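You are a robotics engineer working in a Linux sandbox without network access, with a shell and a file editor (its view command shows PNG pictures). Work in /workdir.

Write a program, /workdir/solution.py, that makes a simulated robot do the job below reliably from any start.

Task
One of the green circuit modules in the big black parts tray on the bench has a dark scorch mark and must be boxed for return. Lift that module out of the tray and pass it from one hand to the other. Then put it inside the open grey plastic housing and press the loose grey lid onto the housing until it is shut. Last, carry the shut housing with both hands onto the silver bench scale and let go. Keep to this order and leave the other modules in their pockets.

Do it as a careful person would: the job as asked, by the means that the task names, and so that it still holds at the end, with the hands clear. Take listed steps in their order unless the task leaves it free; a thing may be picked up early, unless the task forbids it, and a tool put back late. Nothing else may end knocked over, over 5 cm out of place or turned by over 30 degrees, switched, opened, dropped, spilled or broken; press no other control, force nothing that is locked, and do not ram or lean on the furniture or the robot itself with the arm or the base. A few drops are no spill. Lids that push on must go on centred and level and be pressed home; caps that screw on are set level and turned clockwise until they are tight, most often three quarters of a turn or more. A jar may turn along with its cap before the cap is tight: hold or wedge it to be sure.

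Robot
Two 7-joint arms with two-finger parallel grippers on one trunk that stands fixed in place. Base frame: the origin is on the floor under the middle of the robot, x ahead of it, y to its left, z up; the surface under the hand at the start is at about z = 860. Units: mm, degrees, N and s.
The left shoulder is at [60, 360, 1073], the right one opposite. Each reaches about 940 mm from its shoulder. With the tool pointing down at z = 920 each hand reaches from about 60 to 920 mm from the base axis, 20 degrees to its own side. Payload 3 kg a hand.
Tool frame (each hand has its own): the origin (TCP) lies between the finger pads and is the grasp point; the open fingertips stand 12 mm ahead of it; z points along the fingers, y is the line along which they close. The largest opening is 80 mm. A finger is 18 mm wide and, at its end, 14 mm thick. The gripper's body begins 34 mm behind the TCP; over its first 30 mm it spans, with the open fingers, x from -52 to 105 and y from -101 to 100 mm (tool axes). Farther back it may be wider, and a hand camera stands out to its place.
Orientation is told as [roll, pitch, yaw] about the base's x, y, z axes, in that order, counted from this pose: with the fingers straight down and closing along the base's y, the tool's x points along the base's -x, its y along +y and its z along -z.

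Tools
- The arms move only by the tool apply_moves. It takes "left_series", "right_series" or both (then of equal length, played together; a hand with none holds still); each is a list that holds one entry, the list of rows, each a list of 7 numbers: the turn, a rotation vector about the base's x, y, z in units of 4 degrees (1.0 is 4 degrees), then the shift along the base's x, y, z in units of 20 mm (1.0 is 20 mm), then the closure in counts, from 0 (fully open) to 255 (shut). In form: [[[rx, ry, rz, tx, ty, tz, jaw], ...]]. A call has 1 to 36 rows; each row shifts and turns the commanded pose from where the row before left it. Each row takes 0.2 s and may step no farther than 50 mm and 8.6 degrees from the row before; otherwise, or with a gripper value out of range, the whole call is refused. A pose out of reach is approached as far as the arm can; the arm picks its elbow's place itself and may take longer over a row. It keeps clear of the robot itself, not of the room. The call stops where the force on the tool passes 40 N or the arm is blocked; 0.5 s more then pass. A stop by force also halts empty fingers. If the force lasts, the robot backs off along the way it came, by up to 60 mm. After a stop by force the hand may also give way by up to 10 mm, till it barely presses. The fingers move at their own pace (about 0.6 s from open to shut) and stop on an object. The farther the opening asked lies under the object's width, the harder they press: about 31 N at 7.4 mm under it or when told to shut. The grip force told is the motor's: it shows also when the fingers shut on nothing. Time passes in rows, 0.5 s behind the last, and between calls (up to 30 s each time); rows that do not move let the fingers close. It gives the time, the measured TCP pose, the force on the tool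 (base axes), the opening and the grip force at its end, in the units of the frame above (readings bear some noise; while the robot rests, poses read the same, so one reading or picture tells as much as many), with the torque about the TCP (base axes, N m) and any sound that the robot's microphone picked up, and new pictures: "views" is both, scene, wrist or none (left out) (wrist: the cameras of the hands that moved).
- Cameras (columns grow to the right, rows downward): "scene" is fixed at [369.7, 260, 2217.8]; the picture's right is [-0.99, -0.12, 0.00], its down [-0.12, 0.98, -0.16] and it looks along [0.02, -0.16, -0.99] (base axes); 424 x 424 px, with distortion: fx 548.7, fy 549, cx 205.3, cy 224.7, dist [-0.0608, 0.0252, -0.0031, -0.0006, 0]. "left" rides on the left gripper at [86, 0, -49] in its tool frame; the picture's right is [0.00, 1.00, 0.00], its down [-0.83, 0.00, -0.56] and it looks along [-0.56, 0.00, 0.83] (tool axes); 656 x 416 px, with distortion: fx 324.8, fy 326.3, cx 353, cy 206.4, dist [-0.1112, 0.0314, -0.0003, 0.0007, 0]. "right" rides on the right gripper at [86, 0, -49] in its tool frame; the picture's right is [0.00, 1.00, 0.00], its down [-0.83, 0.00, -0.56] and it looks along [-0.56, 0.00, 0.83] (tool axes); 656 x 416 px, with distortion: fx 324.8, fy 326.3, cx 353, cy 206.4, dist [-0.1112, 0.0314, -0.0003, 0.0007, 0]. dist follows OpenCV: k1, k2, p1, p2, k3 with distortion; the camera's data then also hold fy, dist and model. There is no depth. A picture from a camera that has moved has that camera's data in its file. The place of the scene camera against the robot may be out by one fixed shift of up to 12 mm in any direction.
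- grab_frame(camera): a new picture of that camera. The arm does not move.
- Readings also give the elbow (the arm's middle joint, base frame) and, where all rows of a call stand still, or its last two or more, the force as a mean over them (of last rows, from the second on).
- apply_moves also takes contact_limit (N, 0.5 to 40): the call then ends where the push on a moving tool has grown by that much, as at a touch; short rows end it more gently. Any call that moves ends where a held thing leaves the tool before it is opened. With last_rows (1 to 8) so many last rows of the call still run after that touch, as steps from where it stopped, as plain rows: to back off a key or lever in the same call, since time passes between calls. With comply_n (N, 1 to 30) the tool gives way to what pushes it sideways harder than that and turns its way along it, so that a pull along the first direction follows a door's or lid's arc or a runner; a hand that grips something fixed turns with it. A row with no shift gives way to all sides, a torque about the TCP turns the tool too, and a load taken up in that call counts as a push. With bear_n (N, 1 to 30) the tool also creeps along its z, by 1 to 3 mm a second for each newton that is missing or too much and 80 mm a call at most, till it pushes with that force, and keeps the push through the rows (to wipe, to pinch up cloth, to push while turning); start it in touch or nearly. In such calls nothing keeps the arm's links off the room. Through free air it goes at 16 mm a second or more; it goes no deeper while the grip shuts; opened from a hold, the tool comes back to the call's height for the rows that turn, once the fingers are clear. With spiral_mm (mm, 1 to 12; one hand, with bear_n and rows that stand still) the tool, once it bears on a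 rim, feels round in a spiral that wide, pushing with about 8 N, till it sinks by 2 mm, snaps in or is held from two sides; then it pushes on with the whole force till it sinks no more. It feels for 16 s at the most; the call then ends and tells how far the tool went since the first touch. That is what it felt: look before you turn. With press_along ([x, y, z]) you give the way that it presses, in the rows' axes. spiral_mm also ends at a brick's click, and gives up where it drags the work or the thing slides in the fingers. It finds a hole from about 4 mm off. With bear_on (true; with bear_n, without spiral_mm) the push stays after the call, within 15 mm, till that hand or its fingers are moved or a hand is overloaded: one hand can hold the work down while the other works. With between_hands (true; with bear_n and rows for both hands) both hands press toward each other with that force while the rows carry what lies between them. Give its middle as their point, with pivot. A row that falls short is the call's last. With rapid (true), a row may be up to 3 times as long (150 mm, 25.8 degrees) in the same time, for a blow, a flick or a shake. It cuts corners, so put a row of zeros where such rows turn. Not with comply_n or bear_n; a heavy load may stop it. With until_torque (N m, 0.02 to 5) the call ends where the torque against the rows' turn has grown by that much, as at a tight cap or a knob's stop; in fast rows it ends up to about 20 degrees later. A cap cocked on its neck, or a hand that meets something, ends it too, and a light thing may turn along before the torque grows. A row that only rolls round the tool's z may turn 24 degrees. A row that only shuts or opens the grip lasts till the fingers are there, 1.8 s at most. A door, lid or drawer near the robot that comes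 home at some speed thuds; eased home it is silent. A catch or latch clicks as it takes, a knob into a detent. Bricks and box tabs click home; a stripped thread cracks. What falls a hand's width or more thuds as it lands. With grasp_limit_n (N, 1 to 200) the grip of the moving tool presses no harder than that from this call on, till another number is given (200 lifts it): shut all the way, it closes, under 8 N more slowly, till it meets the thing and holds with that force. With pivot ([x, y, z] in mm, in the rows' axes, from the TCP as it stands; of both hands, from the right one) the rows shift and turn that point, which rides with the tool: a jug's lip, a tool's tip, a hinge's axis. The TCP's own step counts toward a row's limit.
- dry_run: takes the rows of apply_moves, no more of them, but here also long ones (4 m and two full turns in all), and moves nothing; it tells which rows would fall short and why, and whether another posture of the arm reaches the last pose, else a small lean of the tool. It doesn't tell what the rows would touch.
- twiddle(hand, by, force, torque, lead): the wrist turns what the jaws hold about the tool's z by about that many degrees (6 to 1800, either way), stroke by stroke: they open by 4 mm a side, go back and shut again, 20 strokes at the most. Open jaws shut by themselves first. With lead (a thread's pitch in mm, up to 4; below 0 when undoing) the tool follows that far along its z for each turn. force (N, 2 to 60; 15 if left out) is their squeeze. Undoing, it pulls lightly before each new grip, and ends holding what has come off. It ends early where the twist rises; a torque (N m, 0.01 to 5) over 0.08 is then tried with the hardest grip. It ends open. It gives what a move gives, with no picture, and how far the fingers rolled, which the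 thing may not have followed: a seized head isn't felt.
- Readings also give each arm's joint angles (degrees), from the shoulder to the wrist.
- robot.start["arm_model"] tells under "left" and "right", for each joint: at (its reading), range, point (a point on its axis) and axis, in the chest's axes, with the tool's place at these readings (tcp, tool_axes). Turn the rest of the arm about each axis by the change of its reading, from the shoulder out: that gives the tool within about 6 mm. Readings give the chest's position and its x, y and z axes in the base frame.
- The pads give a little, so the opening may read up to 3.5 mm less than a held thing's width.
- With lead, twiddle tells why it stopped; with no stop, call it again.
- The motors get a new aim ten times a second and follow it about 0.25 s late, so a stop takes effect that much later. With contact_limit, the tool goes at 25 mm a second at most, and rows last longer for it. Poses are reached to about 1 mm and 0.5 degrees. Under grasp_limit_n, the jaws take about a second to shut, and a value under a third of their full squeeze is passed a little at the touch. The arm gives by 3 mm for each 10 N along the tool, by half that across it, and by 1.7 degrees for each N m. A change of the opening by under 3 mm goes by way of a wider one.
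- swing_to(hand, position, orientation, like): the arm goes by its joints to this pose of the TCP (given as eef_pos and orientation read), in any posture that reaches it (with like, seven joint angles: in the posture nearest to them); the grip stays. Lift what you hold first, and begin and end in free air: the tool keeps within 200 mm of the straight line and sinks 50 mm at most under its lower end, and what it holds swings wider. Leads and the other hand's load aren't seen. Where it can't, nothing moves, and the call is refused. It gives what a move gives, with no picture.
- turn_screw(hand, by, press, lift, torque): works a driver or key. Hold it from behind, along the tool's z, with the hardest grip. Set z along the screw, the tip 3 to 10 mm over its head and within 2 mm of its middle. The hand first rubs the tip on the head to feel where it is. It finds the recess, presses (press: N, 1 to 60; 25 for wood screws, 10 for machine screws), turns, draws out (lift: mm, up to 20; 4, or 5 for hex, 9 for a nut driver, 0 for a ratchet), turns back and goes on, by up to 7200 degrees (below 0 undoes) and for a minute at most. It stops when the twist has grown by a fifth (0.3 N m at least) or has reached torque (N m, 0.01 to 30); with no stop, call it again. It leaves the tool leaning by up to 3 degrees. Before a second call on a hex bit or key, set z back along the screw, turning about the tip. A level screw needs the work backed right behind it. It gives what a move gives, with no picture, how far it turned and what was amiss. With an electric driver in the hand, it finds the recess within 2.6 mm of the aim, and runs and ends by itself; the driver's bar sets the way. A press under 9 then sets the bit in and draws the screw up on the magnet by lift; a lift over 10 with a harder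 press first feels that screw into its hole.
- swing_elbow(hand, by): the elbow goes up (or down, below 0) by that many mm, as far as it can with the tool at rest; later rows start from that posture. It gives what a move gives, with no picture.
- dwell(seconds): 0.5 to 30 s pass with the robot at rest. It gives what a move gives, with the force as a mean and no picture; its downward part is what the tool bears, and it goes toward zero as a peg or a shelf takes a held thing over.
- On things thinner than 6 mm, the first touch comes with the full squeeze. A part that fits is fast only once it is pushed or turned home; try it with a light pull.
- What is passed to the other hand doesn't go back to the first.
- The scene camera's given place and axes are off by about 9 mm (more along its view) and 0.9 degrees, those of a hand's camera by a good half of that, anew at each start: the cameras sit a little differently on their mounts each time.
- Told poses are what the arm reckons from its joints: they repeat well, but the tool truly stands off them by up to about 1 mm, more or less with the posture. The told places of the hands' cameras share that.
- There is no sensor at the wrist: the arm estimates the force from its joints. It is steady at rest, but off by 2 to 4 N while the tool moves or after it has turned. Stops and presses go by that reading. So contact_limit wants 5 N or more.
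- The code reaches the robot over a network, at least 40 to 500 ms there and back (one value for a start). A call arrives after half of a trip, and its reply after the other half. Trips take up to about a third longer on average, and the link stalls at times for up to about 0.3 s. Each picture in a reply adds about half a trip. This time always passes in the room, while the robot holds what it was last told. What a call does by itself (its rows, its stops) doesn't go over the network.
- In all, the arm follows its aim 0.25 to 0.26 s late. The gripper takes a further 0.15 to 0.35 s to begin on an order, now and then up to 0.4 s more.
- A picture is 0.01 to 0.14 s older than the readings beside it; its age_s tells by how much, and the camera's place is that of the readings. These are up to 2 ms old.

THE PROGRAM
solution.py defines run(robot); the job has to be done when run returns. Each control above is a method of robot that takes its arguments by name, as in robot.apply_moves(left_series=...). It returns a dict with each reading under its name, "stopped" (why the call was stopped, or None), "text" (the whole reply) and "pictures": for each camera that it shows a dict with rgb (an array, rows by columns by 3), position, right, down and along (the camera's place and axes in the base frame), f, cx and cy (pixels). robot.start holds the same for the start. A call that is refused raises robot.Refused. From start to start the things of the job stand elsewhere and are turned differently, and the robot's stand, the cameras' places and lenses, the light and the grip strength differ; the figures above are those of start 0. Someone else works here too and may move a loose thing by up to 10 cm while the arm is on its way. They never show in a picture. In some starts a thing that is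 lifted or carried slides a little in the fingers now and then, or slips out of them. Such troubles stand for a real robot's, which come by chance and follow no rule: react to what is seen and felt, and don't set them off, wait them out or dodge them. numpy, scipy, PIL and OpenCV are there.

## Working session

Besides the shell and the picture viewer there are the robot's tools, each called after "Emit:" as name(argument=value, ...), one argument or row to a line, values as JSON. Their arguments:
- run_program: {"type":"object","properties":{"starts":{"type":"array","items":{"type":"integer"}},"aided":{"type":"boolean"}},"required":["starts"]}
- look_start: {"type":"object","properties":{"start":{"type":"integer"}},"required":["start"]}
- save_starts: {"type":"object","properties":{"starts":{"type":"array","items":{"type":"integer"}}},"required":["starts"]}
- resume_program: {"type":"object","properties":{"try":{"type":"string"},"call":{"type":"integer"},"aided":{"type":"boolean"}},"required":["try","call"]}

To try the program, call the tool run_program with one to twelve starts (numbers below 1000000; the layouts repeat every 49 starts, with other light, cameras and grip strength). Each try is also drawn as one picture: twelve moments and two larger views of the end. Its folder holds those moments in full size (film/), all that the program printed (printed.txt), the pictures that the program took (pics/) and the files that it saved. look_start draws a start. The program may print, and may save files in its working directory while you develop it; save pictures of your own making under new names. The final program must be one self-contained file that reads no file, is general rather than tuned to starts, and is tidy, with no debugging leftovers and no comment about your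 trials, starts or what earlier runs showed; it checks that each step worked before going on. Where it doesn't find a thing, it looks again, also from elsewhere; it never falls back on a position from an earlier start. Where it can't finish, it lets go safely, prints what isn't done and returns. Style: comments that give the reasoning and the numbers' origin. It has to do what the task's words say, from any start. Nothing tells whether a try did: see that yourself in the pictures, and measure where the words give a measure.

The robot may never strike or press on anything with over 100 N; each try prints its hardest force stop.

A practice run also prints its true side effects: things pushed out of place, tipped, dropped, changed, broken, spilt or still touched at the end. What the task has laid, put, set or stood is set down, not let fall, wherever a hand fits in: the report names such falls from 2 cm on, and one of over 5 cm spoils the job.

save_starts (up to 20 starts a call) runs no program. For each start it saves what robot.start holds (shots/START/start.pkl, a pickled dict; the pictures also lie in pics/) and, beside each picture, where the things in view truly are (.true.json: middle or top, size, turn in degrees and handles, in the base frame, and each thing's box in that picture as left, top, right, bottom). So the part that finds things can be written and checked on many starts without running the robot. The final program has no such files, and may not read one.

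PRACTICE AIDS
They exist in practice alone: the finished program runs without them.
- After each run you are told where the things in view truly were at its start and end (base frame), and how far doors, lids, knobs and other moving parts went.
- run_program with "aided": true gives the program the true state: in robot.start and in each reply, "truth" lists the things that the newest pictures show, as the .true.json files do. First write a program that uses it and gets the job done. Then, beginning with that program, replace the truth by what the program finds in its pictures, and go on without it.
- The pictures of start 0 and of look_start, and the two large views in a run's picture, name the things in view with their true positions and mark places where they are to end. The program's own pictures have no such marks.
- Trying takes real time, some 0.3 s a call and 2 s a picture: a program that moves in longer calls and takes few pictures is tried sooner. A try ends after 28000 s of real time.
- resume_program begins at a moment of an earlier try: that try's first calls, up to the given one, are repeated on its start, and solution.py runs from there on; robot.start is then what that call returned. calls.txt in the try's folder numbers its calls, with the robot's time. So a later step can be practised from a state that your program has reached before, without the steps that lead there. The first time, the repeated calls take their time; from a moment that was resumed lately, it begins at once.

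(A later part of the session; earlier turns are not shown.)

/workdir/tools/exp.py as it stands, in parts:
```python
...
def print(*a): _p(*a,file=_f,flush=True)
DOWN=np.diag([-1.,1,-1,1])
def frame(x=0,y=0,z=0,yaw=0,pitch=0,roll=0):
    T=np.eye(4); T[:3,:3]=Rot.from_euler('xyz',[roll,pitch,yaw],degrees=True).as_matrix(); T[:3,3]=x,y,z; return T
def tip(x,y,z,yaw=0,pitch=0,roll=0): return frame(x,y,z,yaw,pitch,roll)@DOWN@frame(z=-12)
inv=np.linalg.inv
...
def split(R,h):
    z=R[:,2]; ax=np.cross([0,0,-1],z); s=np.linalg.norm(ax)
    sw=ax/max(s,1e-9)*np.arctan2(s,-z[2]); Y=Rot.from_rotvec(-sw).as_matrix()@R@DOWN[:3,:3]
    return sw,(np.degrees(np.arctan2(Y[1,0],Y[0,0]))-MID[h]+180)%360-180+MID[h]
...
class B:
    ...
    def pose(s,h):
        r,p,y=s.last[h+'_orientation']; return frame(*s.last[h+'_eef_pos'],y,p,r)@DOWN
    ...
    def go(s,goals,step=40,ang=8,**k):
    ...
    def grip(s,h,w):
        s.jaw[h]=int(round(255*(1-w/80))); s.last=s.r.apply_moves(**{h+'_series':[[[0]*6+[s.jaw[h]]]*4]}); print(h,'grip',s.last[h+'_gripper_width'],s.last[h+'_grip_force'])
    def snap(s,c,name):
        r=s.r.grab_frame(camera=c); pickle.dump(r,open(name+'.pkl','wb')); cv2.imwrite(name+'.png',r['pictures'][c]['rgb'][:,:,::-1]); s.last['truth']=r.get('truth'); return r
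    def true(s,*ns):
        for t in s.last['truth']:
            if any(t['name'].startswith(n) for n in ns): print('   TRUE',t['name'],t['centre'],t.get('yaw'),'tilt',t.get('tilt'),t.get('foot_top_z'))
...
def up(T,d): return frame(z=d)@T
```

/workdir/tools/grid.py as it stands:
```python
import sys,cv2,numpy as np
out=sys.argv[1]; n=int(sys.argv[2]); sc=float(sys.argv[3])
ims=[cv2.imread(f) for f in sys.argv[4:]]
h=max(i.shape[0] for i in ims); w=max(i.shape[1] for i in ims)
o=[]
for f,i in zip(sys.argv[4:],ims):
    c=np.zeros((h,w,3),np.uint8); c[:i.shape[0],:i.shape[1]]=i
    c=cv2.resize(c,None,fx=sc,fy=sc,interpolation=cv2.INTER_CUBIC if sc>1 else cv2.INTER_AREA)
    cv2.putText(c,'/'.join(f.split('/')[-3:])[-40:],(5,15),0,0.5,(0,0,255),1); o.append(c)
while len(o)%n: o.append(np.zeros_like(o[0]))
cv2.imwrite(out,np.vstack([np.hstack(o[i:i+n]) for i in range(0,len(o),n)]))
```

View /workdir/view/a.png

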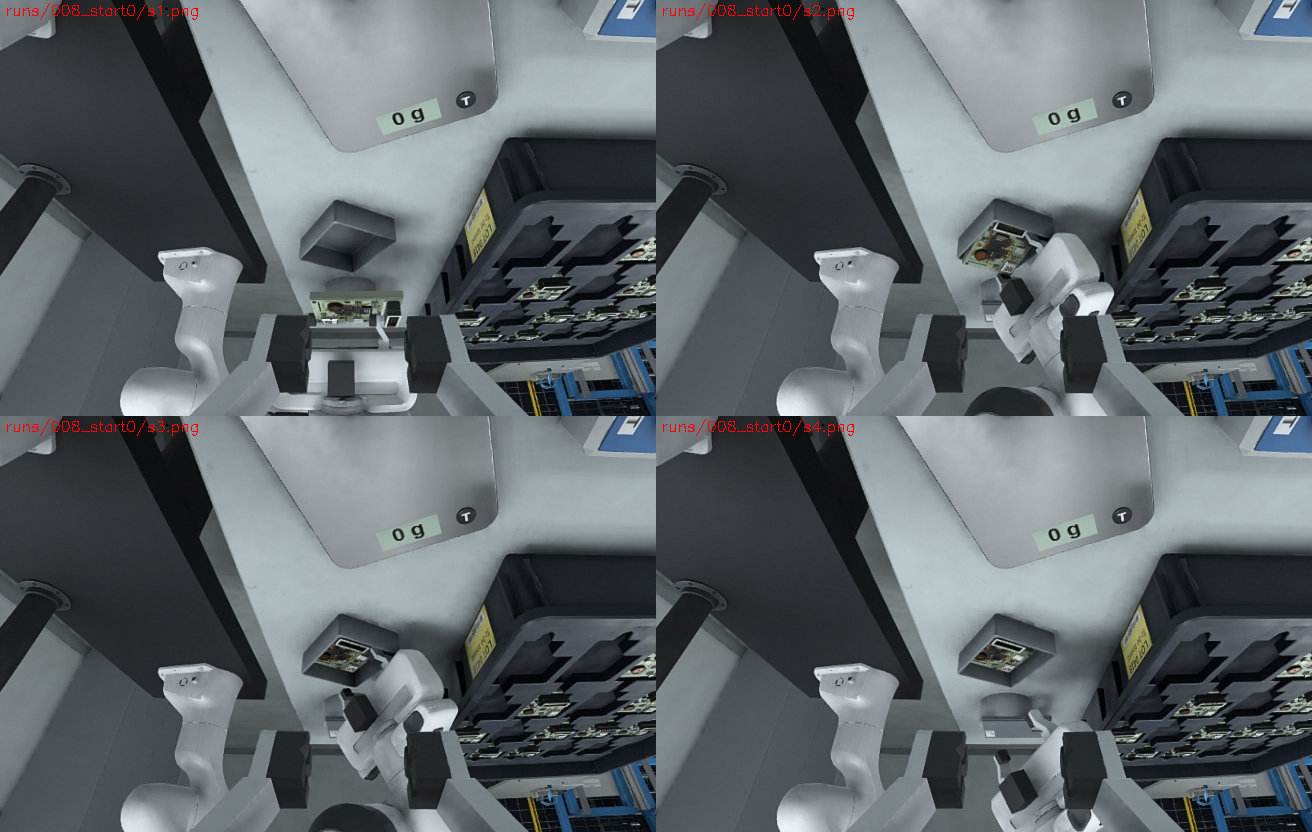

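```bash
cd /workdir
cat tools/exp.py > solution.py; cat >> solution.py <<'E'
def about(p,axis,deg):
    T=np.eye(4); T[:3,:3]=Rot.from_rotvec(np.array(axis)/np.linalg.norm(axis)*deg,degrees=True).as_matrix()
    return frame(*p)@T@inv(frame(*p))
def run(robot):
    b=B(robot); L,R='left','right'; b.jaw[L]=159
    b.snap('scene','s0')
    H=b.T('module housing',-19)@frame(yaw=180); LD=frame(450,-230,918,-90); S=frame(458,314,878,23)
    gL=tip(33.5,44.5,-6,90,-15)
    b.grip(R,56); b.go({R:up(LD@gL,90)}); b.go({R:up(LD@gL,20)}); b.go({R:LD@gL},step=5,contact_limit=6); b.grip(R,0)
    b.go({R:up(LD@gL,30)},step=10)
    shut=H@frame(2,-1.5,42.3,1)
    tilt=about([-52,-65,-10],[110,-136,0],4)
    hook=shut@frame(-3.5,-3.5,2.2)@tilt
    b.go({R:up(hook@gL,30)},step=25); b.go({R:hook@gL},step=6); b.snap(L,'s1'); b.true('housing l','module h')
    hook2=shut@frame(4,4,2.2)@tilt
    b.go({R:hook2@gL},step=2); b.snap(L,'s2'); b.true('housing l','module h')
    b.go({R:shut@frame(6,6,1.5)@gL},step=2,ang=1); b.snap(L,'s3'); b.true('housing l','module h')
    b.go({R:shut@frame(6,6,-3)@gL},step=1,contact_limit=6); b.true('housing l','module h')
    b.grip(R,54); b.go({R:up(b.pose(R),35)},step=10); b.true('housing l','module h')
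    H=b.T('module housing',-19)@frame(yaw=180)
    b.grip(R,0); b.go({R:H@tip(0,0,55,90)}); b.go({R:H@tip(0,0,30,90)},step=3,contact_limit=18); b.go({R:H@tip(0,0,120,90)}); b.snap(L,'s4'); b.true('housing l','module h')
    H=b.T('module housing',-19)
    U=H@frame(yaw=-90)@frame(yaw=0)
    U=frame(*H[:3,3],np.degrees(np.arctan2(H[1,0],H[0,0]))-90)   # x along press axis, toward left hand
    half=64
    def hands(U,gap,tr=22,tl=25):
        return {R:U@frame(-half-gap,0,17,180,tr)@DOWN@frame(-9,0,-12), L:U@frame(half+gap,0,17,180,-tl)@DOWN@frame(9,0,-12)}
    b.grip(R,40); b.grip(L,40)
    b.go(hands(up(U,130),40)); b.go(hands(up(U,50),10),step=15); b.go(hands(U,10),step=8,contact_limit=6)
    b.go(hands(U,0),step=2); b.snap(R,'s5'); b.true('housing l','module h')
    b.last=robot.apply_moves(left_series=[[[0]*6+[b.jaw[L]]]*8],right_series=[[[0]*6+[b.jaw[R]]]*8],between_hands=True,bear_n=12); print(b.last['text'])
    mid=U[:3,3]+[0,0,17]
    def carry(d,n,yaw=0):
        piv=(b.pose(L)[:3,3]+b.pose(R)[:3,3])/2-b.pose(R)[:3,3]
        b.last=robot.apply_moves(**{h+'_series':[[[0,0,yaw/n/4,*map(float,np.array(d)/n/20),b.jaw[h]]]*n] for h in (L,R)},between_hands=True,bear_n=12,pivot=list(map(float,piv)))
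        print([b.last[h+k] for h in (L,R) for k in ('_eef_pos','_contact_force')],b.last['text'].split('chest axes')[1].split('\n')[1:]); b.true('housing l','module h')
    carry([0,0,35],7); b.snap(R,'s6')
    carry(S[:3,3]*[1,1,0]-U[:3,3]*[1,1,0],20,10); b.snap(R,'s7')
    carry([0,0,-18],6)
    for h in (L,R): print(b.last[h+'_joint angles'])
    u=b.pose(L)[:3,3]-b.pose(R)[:3,3]; u/=np.linalg.norm(u)
    b.go({L:frame(*u*12)@b.pose(L),R:frame(*-u*12)@b.pose(R)},step=3); b.true('housing l','module h')
    b.go({L:up(b.pose(L),100),R:up(b.pose(R),100)},step=15); b.snap(R,'s8');b.true('housing l','module h')
E
```

```text
(no output)
```

Emit:
resume_program(
  try="008_start0",
  call=42,
  aided=true,
)

```text
start 0: the program ran to its end; ended at 152 s after 38 calls; force stops 1, the hardest at 40 N; side effects: none; picture: runs/009_start0/film.png
truly, at the start (base frame, mm): scorched control module middle [684.0, 54.0, 924.0], turned 0.0 degrees; module housing middle [433.0, -11.0, 879.0], turned 92.0 degrees; bench scale middle [409.0, 260.0, 869.0], turned 21.0 degrees; housing lid middle [450.0, -230.0, 913.0], turned -90.0 degrees; bench scale tare button middle [491.0, 200.0, 879.0], slid to -0.0 (shut 0.0, open 2.0); yellow lot label middle [602.0, 79.0, 906.0], turned -90.0 degrees; green test button middle [645.0, 367.0, 921.0], slid to -0.0 (shut 0.0, open 4.0); control module middle [684.0, -267.0, 924.0], turned 0.0 degrees; duct tape middle [430.0, -230.0, 884.0], turned -90.0 degrees; control module middle [684.0, -426.0, 924.0], turned 0.0 degrees; tester lid middle [796.0, 445.0, 963.0], turned to 0.0 degrees (shut 0.0, open 100.0); sprung test probes middle [785.0, 444.0, 935.0], slid to -0.0 (shut 0.0, open 5.0); tester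 power switch middle [645.0, 525.0, 927.0], turned to 0.0 degrees (shut 0.0, open 90.0); control module middle [787.0, -106.0, 924.0], turned 0.0 degrees; control module middle [786.0, -426.0, 924.0], turned 0.0 degrees; control module middle [890.0, 53.0, 924.0], turned 0.0 degrees
truly, at the end (base frame, mm): scorched control module middle [456.0, 249.0, 897.0], turned -23.0 degrees; module housing middle [460.0, 248.0, 897.0], turned 157.0 degrees; bench scale middle [458.0, 314.0, 869.0], turned 23.0 degrees; housing lid middle [460.0, 248.0, 914.0], turned -23.0 degrees; bench scale tare button middle [542.0, 256.0, 879.0], slid to -0.0 (shut 0.0, open 2.0); green test button middle [645.0, 367.0, 921.0], slid to -0.0 (shut 0.0, open 4.0); yellow lot label middle [603.0, 79.0, 906.0], turned -90.0 degrees; tester power switch middle [645.0, 525.0, 927.0], turned to 0.0 degrees (shut 0.0, open 90.0); sprung test probes middle [785.0, 444.0, 935.0], slid to -0.0 (shut 0.0, open 5.0); tester lid middle [796.0, 445.0, 963.0], turned to 0.0 degrees (shut 0.0, open 100.0); duct tape middle [430.0, -230.0, 884.0], turned -90.0 degrees
truly, parts that move: bench scale tare button slides from 0 (shut) to 2 (open) mm: -0 at the start, -0 to -0 on the way, -0 at the end; green test button slides from 0 (shut) to 4 (open) mm: -0 at the start, -0 to -0 on the way, -0 at the end; tester lid turns from 0 (shut) to 100 (open) degrees: 0 at the start, 0 to 0 on the way, 0 at the end; sprung test probes slides from 0 (shut) to 5 (open) mm: -0 at the start, -0 to -0 on the way, -0 at the end; tester power switch turns from 0 (shut) to 90 (open) degrees: 0 at the start, 0 to 0 on the way, 0 at the end; right bench drawer slides from 0 (shut) to 220 (open) mm: 0 at the start,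 0 to 0 on the way, 0 at the end
```

```bash
cd /workdir; D=$(ls -d runs/* | tail -1); echo $D; cat $D/log.txt | grep -v "^left_\(ft\|elb\|gri\|joi\)\|^right_\(ft\|elb\|gri\|joi\)\|^chest" | cut -c1-330 | sed 's/the force on the tool changed.*/contact/'; python3 tools/grid.py view/a.png 3 0.8 $D/s[245678].png
```

```text
runs/009_start0
right grip 56.0 0.1
right [ 491.4 -263.5 1013.6] err [ 0.4 -1.2 -0.1] 0.3 F [0.3, 3.9, -3.9] w 56.0 J [21, -20, -9, 154, -12, 32, 22]
right [ 491.4 -263.5  943.6] err [0.1 0.7 0.8] 0.1 F [0.4, 0.9, -4.6] w 56.0 J [20, -10, -8, 156, -14, 19, 24]
right [ 491.4 -263.5  923.6] err [ 0.7 -0.4 -0.6] 0.1 F [-1.2, 1.9, -2.1] w 56.0 J [20, -6, -8, 157, -14, 15, 25]
right grip 43.0 31.0
right [ 491.4 -263.5  953.6] err [-0.3 -0.1  0.1] 0.1 F [0.4, 0.1, -1.8] w 43.0 J [20, -12, -8, 156, -13, 21, 23]
right [474.5  25.3 949.4] err [-0.2  0.3 -1.2] 0.3 F [-2.4, -1.8, 2.1] w 43.0 J [39, 7, 4, 136, 5, 19, -22]
right [474.5  25.3 919.4] err [-0.6 -0.4 -0.6] 0.4 F [-1.0, -0.2, 1.2] w 43.0 J [38, 11, 5, 136, 6, 15, -23]
   TRUE module housing [430.0, 10.0, 879.0] 149.0 tilt 0 [860.0, 898.0]
   TRUE housing lid [425.0, 5.0, 905.0] -30.0 tilt 4 [894.0, 917.0]
right [484.7  28.  919.4] err [-0.   0.8  0.5] 0.2 F [-1.1, -0.6, 0.9] w 43.0 J [42, 12, 1, 134, 7, 16, -24]
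   TRUE module housing [435.0, 9.0, 879.0] 150.0 tilt 0 [860.0, 898.0]
   TRUE housing lid [436.0, 9.0, 906.0] -31.0 tilt 4 [895.0, 917.0]
right [488.8  29.  909.4] err [-0.2 -1.1  0.2] 0.3 F [-2.3, -0.2, 1.1] w 43.0 J [39, 14, 3, 132, 11, 20, -28]
   TRUE module housing [439.0, 8.0, 879.0] 149.0 tilt 0 [860.0, 898.0]
   TRUE housing lid [439.0, 8.0, 899.0] -31.0 tilt 0 [894.0, 905.0]
right [488.8  29.  904.9] err [ 0.7 -0.1  3.7] 0.4 F [0.5, -0.1, 0.1] w 43.0 J [39, 15, 4, 131, 12, 21, -28]
      stopped in row 5 (right hand): contact
   TRUE module housing [440.0, 9.0, 879.0] 149.0 tilt 0 [860.0, 898.0]
   TRUE housing lid [440.0, 9.0, 899.0] -30.0 tilt 0 [893.0, 904.0]
right grip 54.1 0.1
right [489.4  28.9 943.7] err [-0.4 -0.8  0.1] 0.1 F [1.6, -1.0, -0.3] w 54.1 J [39, 10, 3, 131, 10, 25, -27]
   TRUE module housing [439.0, 9.0, 879.0] 149.0 tilt 0 [860.0, 898.0]
   TRUE housing lid [440.0, 9.0, 897.0] -30.0 tilt 0 [892.0, 903.0]
right grip 0.0 22.6
right [439.   9. 927.] err [0.  0.  0.5] 0.4 F [1.4, -0.6, -1.3] w 0.0 J [42, 8, 2, 131, 0, 40, -14]
right [439.   9. 902.] err [ 0.1  0.7 12.5] 0.1 F [0.7, -0.1, 1.6] w 0.0 J [42, 10, 2, 131, 0, 39, -14]
      heard: snap | stopped in row 9 (right hand): contact
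right [439.   9. 992.] err [ 0.1 -0.7  0.3] 0.0 F [-0.5, 0.5, 1.4] w 0.0 J [42, 2, 2, 128, 0, 50, -15]
   TRUE module housing [440.0, 9.0, 879.0] 149.0 tilt 0 [860.0, 898.0]
   TRUE housing lid [440.0, 9.0, 896.0] -30.0 tilt 0 [891.0, 901.0]
right grip 40.0 0.1
left grip 39.8 0.1
right [ 379.8  -91.2 1014.8] err [1.6 1.2 1.1] 0.4 F [1.3, -1.0, 1.3] w 40.0 J [60, -28, -24, 161, -7, 24, -197]
left [ 500.4  109.5 1014.1] err [-2.   0.6 -0.3] 0.3 F [2.2, 1.4, -1.8] w 39.8 J [11, -1, 12, 129, 29, 60, -115]
right [395.3 -65.4 934.8] err [-0.1  0.4  0.2] 0.3 F [0.9, -1.8, 3.3] w 40.0 J [88, -12, -51, 160, -8, 7, -196]
left [484.9  83.8 934.1] err [ 1.  -0.7 -0.5] 0.4 F [1.0, -0.3, -1.9] w 39.8 J [13, 7, 14, 133, 33, 47, -118]
right [395.3 -65.4 884.8] err [-0.4  0.5 40.2] 0.3 F [-1.6, 0.3, -0.1] w 40.0 J [92, -10, -55, 160, -4, 5, -198]
left [484.9  83.8 884.1] err [ 0.8  0.  41. ] 0.5 F [-1.0, 1.0, 3.2] w 39.8 J [13, 8, 14, 133, 33, 46, -119]
      stops so far: 1, the hardest at 40 N | stopped in row 3 (left hand): the force on the tool passed its limit at 40 N (the readings are from after the stop); the commanded pose is now the measured one
right [400.4 -56.9 884.8] err [ 0.9 -0.1  0.9] 0.2 F [-1.9, -3.1, -0.5] w 40.0 J [146, -11, -113, 157, -26, -1, -183]
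left [479.8  75.2 884.1] err [ 0.2  0.7 -0.4] 0.2 F [2.1, 2.5, 1.9] w 39.8 J [14, 13, 15, 134, 35, 40, -121]
      stops so far: 1, the hardest at 40 N
   TRUE module housing [440.0, 9.0, 879.0] 149.0 tilt 0 [860.0, 898.0]
   TRUE housing lid [440.0, 9.0, 896.0] -31.0 tilt 0 [891.0, 901.0]
time: 140.3
left_eef_pos: [480.5, 76.3, 883.7]
left_orientation: [0.2, -25.0, -121.0]
left_contact_force: [4.7, 10.5, 0.6]
left_mean force: [4.75, 10.01, 0.76]
right_eef_pos: [401.9, -56.3, 884.8]
right_orientation: [-0.3, 21.7, -121.2]
right_contact_force: [-6.0, -11.6, 0.3]
right_mean force: [-5.71, -11.06, 0.56]
left joints allow a turn about the tool's z of: [90.0, -240.0]
right joints allow a turn about the tool's z of: [350.0, -60.0]
stops so far: 1, the hardest at 40 N
[[480.3, 76.7, 917.3], [5.6, 10.3, -0.4], [402.0, -55.9, 919.1], [-5.5, -9.6, -2.1]] ['stops so far: 1, the hardest at 40 N']
   TRUE module housing [441.0, 10.0, 913.0] 149.0 tilt 0 [893.0, 932.0]
   TRUE housing lid [441.0, 10.0, 930.0] -31.0 tilt 0 [924.0, 936.0]
[[487.2, 340.5, 917.8], [1.2, 0.1, 0.6], [423.7, 175.3, 921.0], [0.3, -0.8, -0.3]] ['stops so far: 1, the hardest at 40 N']
   TRUE module housing [460.0, 248.0, 897.0] 157.0 tilt 0 [878.0, 916.0]
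   TRUE housing lid [460.0, 248.0, 914.0] -23.0 tilt 0 [909.0, 919.0]
[[486.3, 337.6, 915.1], [0.1, 1.2, 0.1], [423.2, 175.7, 920.8], [-0.4, -0.3, 0.3]] ['stops so far: 1, the hardest at 40 N']
   TRUE module housing [460.0, 248.0, 897.0] 157.0 tilt 0 [878.0, 916.0]
   TRUE housing lid [460.0, 248.0, 914.0] -23.0 tilt 0 [909.0, 919.0]
[-3.5, 0.9, -0.6, 142.3, 28.5, 52.4, -137.3]
[164.8, -71.3, -98.1, 114.6, -88.6, 56.4, -145.6]
left [490.7 348.8 914.7] err [-0.1  0.6  0.3] 0.0 F [1.3, -0.6, 1.1] w 39.8 J [-4, 2, -1, 141, 28, 53, -138]
right [418.8 164.5 921.2] err [ 0.3 -0.   0.7] 0.1 F [-0.3, -0.1, -0.7] w 40.0 J [162, -76, -95, 117, -92, 61, -145]
      stops so far: 1, the hardest at 40 N
   TRUE module housing [460.0, 248.0, 897.0] 157.0 tilt 0 [878.0, 916.0]
   TRUE housing lid [460.0, 248.0, 914.0] -23.0 tilt 0 [909.0, 919.0]
left [ 490.6  349.4 1015. ] err [-0.6 -0.5 -0.2] 0.1 F [0.0, 1.4, -1.5] w 39.8 J [-5, -9, -2, 137, 23, 67, -131]
right [ 419.1  164.5 1021.9] err [-0.5  0.2 -0.6] 0.1 F [-1.1, 0.2, -1.8] w 40.0 J [161, -71, -85, 115, -82, 68, -148]
      stops so far: 1, the hardest at 40 N
   TRUE module housing [460.0, 248.0, 897.0] 157.0 tilt 0 [878.0, 916.0]
   TRUE housing lid [460.0, 248.0, 914.0] -23.0 tilt 0 [909.0, 919.0]
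```

View /workdir/view/a.png

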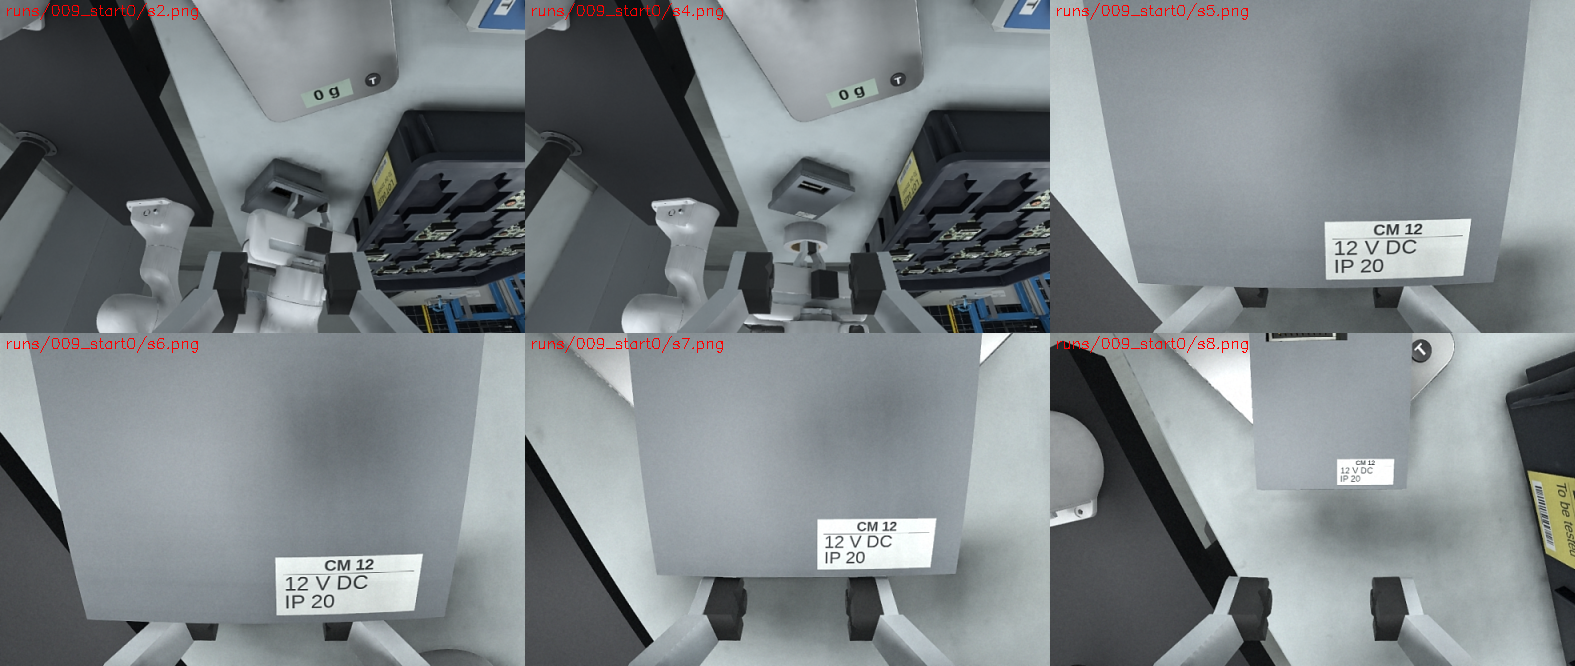

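```bash
cd /workdir; ls; cat tools/exp.py; cat tools/cam.py; ls runs; cat tools/tab.py
```

```text
pics
runs
shots
solution.py
start0
tools
view
import numpy as np, cv2, pickle
from scipy.spatial.transform import Rotation as Rot
_f=open('log.txt','w'); _p=print
def print(*a): _p(*a,file=_f,flush=True)
DOWN=np.diag([-1.,1,-1,1])
def frame(x=0,y=0,z=0,yaw=0,pitch=0,roll=0):
    T=np.eye(4); T[:3,:3]=Rot.from_euler('xyz',[roll,pitch,yaw],degrees=True).as_matrix(); T[:3,3]=x,y,z; return T
def tip(x,y,z,yaw=0,pitch=0,roll=0): return frame(x,y,z,yaw,pitch,roll)@DOWN@frame(z=-12)
inv=np.linalg.inv
MID={'left':-70,'right':90}
def split(R,h):
    z=R[:,2]; ax=np.cross([0,0,-1],z); s=np.linalg.norm(ax)
    sw=ax/max(s,1e-9)*np.arctan2(s,-z[2]); Y=Rot.from_rotvec(-sw).as_matrix()@R@DOWN[:3,:3]
    return sw,(np.degrees(np.arctan2(Y[1,0],Y[0,0]))-MID[h]+180)%360-180+MID[h]
def join(sw,yaw): return Rot.from_rotvec(sw).as_matrix()@frame(yaw=yaw)[:3,:3]@DOWN[:3,:3]
class B:
    def __init__(s,robot): s.r=robot; s.last=robot.start; s.jaw={'left':0,'right':0}
    def pose(s,h):
        r,p,y=s.last[h+'_orientation']; return frame(*s.last[h+'_eef_pos'],y,p,r)@DOWN
    def rows(s,goals,step=40,ang=8,start=None):
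        A={h:(start or {}).get(h,s.pose(h)) for h in goals}; n=1; out={}
        for h,T in goals.items():
            (s0,y0),(s1,y1)=split(A[h][:3,:3],h),split(T[:3,:3],h)
            n=max(n,np.linalg.norm(T[:3,3]-A[h][:3,3])/step,(abs(y1-y0)+np.degrees(np.linalg.norm(s1-s0)))/ang)
        n=int(np.ceil(n))
        for h,T in goals.items():
            (s0,y0),(s1,y1)=split(A[h][:3,:3],h),split(T[:3,:3],h)
            Rs=[join(s0+(s1-s0)*t,y0+(y1-y0)*t) for t in np.linspace(0,1,n+1)]
            out[h]=[[*map(float,Rot.from_matrix(b@a.T).as_rotvec(degrees=True)/4),*map(float,(T[:3,3]-A[h][:3,3])/n/20),s.jaw[h]] for a,b in zip(Rs,Rs[1:])]
        return out,n
    def go(s,goals,step=40,ang=8,**k):
        rows,n=s.rows(goals,step,ang)
        for i in range(0,n,36):
            s.last=s.r.apply_moves(**{h+'_series':[r[i:i+36]] for h,r in rows.items()},**k)
            if s.last['stopped']: break
        for h,T in goals.items():
            E=inv(T)@s.pose(h)
            print(h,np.round(T[:3,3],1),'err',np.round(s.pose(h)[:3,3]-T[:3,3],1),round(np.degrees(Rot.from_matrix(E[:3,:3]).magnitude()),1),'F',s.last[h+'_contact_force'],'w',s.last[h+'_gripper_width'],'J',[round(j) for j in s.last[h+'_joint angles']])
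        x=s.last['text'].split('chest axes')[1].split('\n')[1:]
        if x: print('     ',' | '.join(x)[:260])
        return s.last
    def grip(s,h,w):
        s.jaw[h]=int(round(255*(1-w/80))); s.last=s.r.apply_moves(**{h+'_series':[[[0]*6+[s.jaw[h]]]*4]}); print(h,'grip',s.last[h+'_gripper_width'],s.last[h+'_grip_force'])
    def snap(s,c,name):
        r=s.r.grab_frame(camera=c); pickle.dump(r,open(name+'.pkl','wb')); cv2.imwrite(name+'.png',r['pictures'][c]['rgb'][:,:,::-1]); s.last['truth']=r.get('truth'); return r
    def true(s,*ns):
        for t in s.last['truth']:
            if any(t['name'].startswith(n) for n in ns): print('   TRUE',t['name'],t['centre'],t.get('yaw'),'tilt',t.get('tilt'),t.get('foot_top_z'))
    def T(s,n,dz):
        t=[t for t in s.last['truth'] if t['name']==n][0]; return frame(*t['centre'],t['yaw'])@frame(z=dz)
def up(T,d): return frame(z=d)@T
import numpy as np, cv2, pickle
def proj(p,X):
    X=np.asarray(X,float); d=X-p['position']
    z=d@p['along']; x=d@p['right']/z; y=d@p['down']/z
    k1,k2,p1,p2,k3=p['dist']; r2=x*x+y*y; s=1+k1*r2+k2*r2*r2+k3*r2**3
    xd=x*s+2*p1*x*y+p2*(r2+2*x*x); yd=y*s+p1*(r2+2*y*y)+2*p2*x*y
    return np.stack([p['f']*xd+p['cx'],p['fy']*yd+p['cy']],-1)
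def ray(p,uv):
    K=np.array([[p['f'],0,p['cx']],[0,p['fy'],p['cy']],[0,0,1]])
    n=cv2.undistortPoints(np.array(uv,float).reshape(-1,1,2),K,np.array(p['dist'],float)).reshape(-1,2)
    return n[:,:1]*p['right']+n[:,1:]*p['down']+p['along']
def hit(p,uv,z):
    r=ray(p,uv); return p['position']+r*((z-p['position'][2])/r[:,2:])
def tri(ps,uvs):
    A=np.zeros((3,3));b=np.zeros(3)
    for p,uv in zip(ps,uvs):
        r=ray(p,uv)[0]; r/=np.linalg.norm(r); M=np.eye(3)-np.outer(r,r); A+=M; b+=M@p['position']
    return np.linalg.solve(A,b)
def rect(p,c,yaw,half,res,grid=10):
    a=np.radians(yaw); ex=np.array([np.cos(a),np.sin(a),0]); ey=np.array([-np.sin(a),np.cos(a),0])
    u=np.arange(-half[0],half[0],res); v=np.arange(half[1],-half[1],-res)
    X=np.array(c)+u[None,:,None]*ex+v[:,None,None]*ey
    m=proj(p,X).astype(np.float32)
    im=cv2.remap(p['rgb'][:,:,::-1],m[...,0],m[...,1],cv2.INTER_CUBIC).copy()
    if grid:
        o=im.copy()
        for g in range(-(half[0]//grid)*grid,half[0],grid):
            i=int((g+half[0])/res); cv2.line(o,(i,0),(i,len(v)),(0,0,255) if g==0 else (0,255,255),1); cv2.putText(im,str(g),(i,10),0,0.35,(0,255,255))
        for g in range(-(half[1]//grid)*grid,half[1],grid):
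            i=int((half[1]-g)/res); cv2.line(o,(0,i),(len(u),i),(0,0,255) if g==0 else (0,255,255),1); cv2.putText(im,str(g),(0,i),0,0.35,(0,255,255))
        im=cv2.addWeighted(im,.75,o,.25,0)
    return im
def load(f):
    r=pickle.load(open(f,'rb')); return list(r['pictures'].values())[0]
def rect3(p,c,ex,ey,half,res,grid=10):
    ex=np.array(ex,float); ey=np.array(ey,float)
    u=np.arange(-half[0],half[0],res); v=np.arange(half[1],-half[1],-res)
    X=np.array(c)+u[None,:,None]*ex+v[:,None,None]*ey
    m=proj(p,X).astype(np.float32)
    im=cv2.remap(p['rgb'][:,:,::-1],m[...,0],m[...,1],cv2.INTER_CUBIC).copy()
    o=im.copy()
    for g in range(-(half[0]//grid)*grid,half[0],grid):
        i=int((g+half[0])/res); cv2.line(o,(i,0),(i,len(v)),(0,0,255) if g==0 else (0,255,255),1); cv2.putText(im,str(g),(i,10),0,0.35,(0,0,255))
    for g in range(-(half[1]//grid)*grid,half[1],grid):
        i=int((half[1]-g)/res); cv2.line(o,(0,i),(len(u),i),(0,0,255) if g==0 else (0,255,255),1); cv2.putText(im,str(g),(0,i),0,0.35,(0,0,255))
    return cv2.addWeighted(im,.75,o,.25,0)
004_start0
005_start0
006_start0
007_start0
008_start0
009_start0
import json,pickle,glob
for s in range(49):
    th={}
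    mods=[]
    for c in ['scene','left','right']:
        for t in json.load(open(f'shots/{s}/pics/000_{c}.true.json'))['things']:
            th.setdefault(t['name'],t)
    d=pickle.load(open(f'shots/{s}/start.pkl','rb'))
    def f(n):
        t=th.get(n)
        if not t: return 'None'
        return f"{t['centre'][0]:.0f},{t['centre'][1]:.0f},{t['centre'][2]:.0f} y{t.get('yaw')}"
    print(s,'M',f('scorched control module'),'| H',f('module housing'),'| L',f('housing lid'),'| T',f('duct tape'),'| S',f('bench scale'),'| lab',f('yellow lot label'))
    if s<100: print('    ',[k for k in th if k not in ('scorched control module','module housing','housing lid','duct tape','bench scale','yellow lot label','control module','bench scale tare button','green test button','tester lid','sprung test probes','tester power switch')], d['pictures']['scene']['position'], d['left_eef_pos'], d['right_eef_pos'], th['module housing']['size'],th['housing lid']['size'],th['bench scale']['size'],th.get('scorched control module',{}).get('size'))
```

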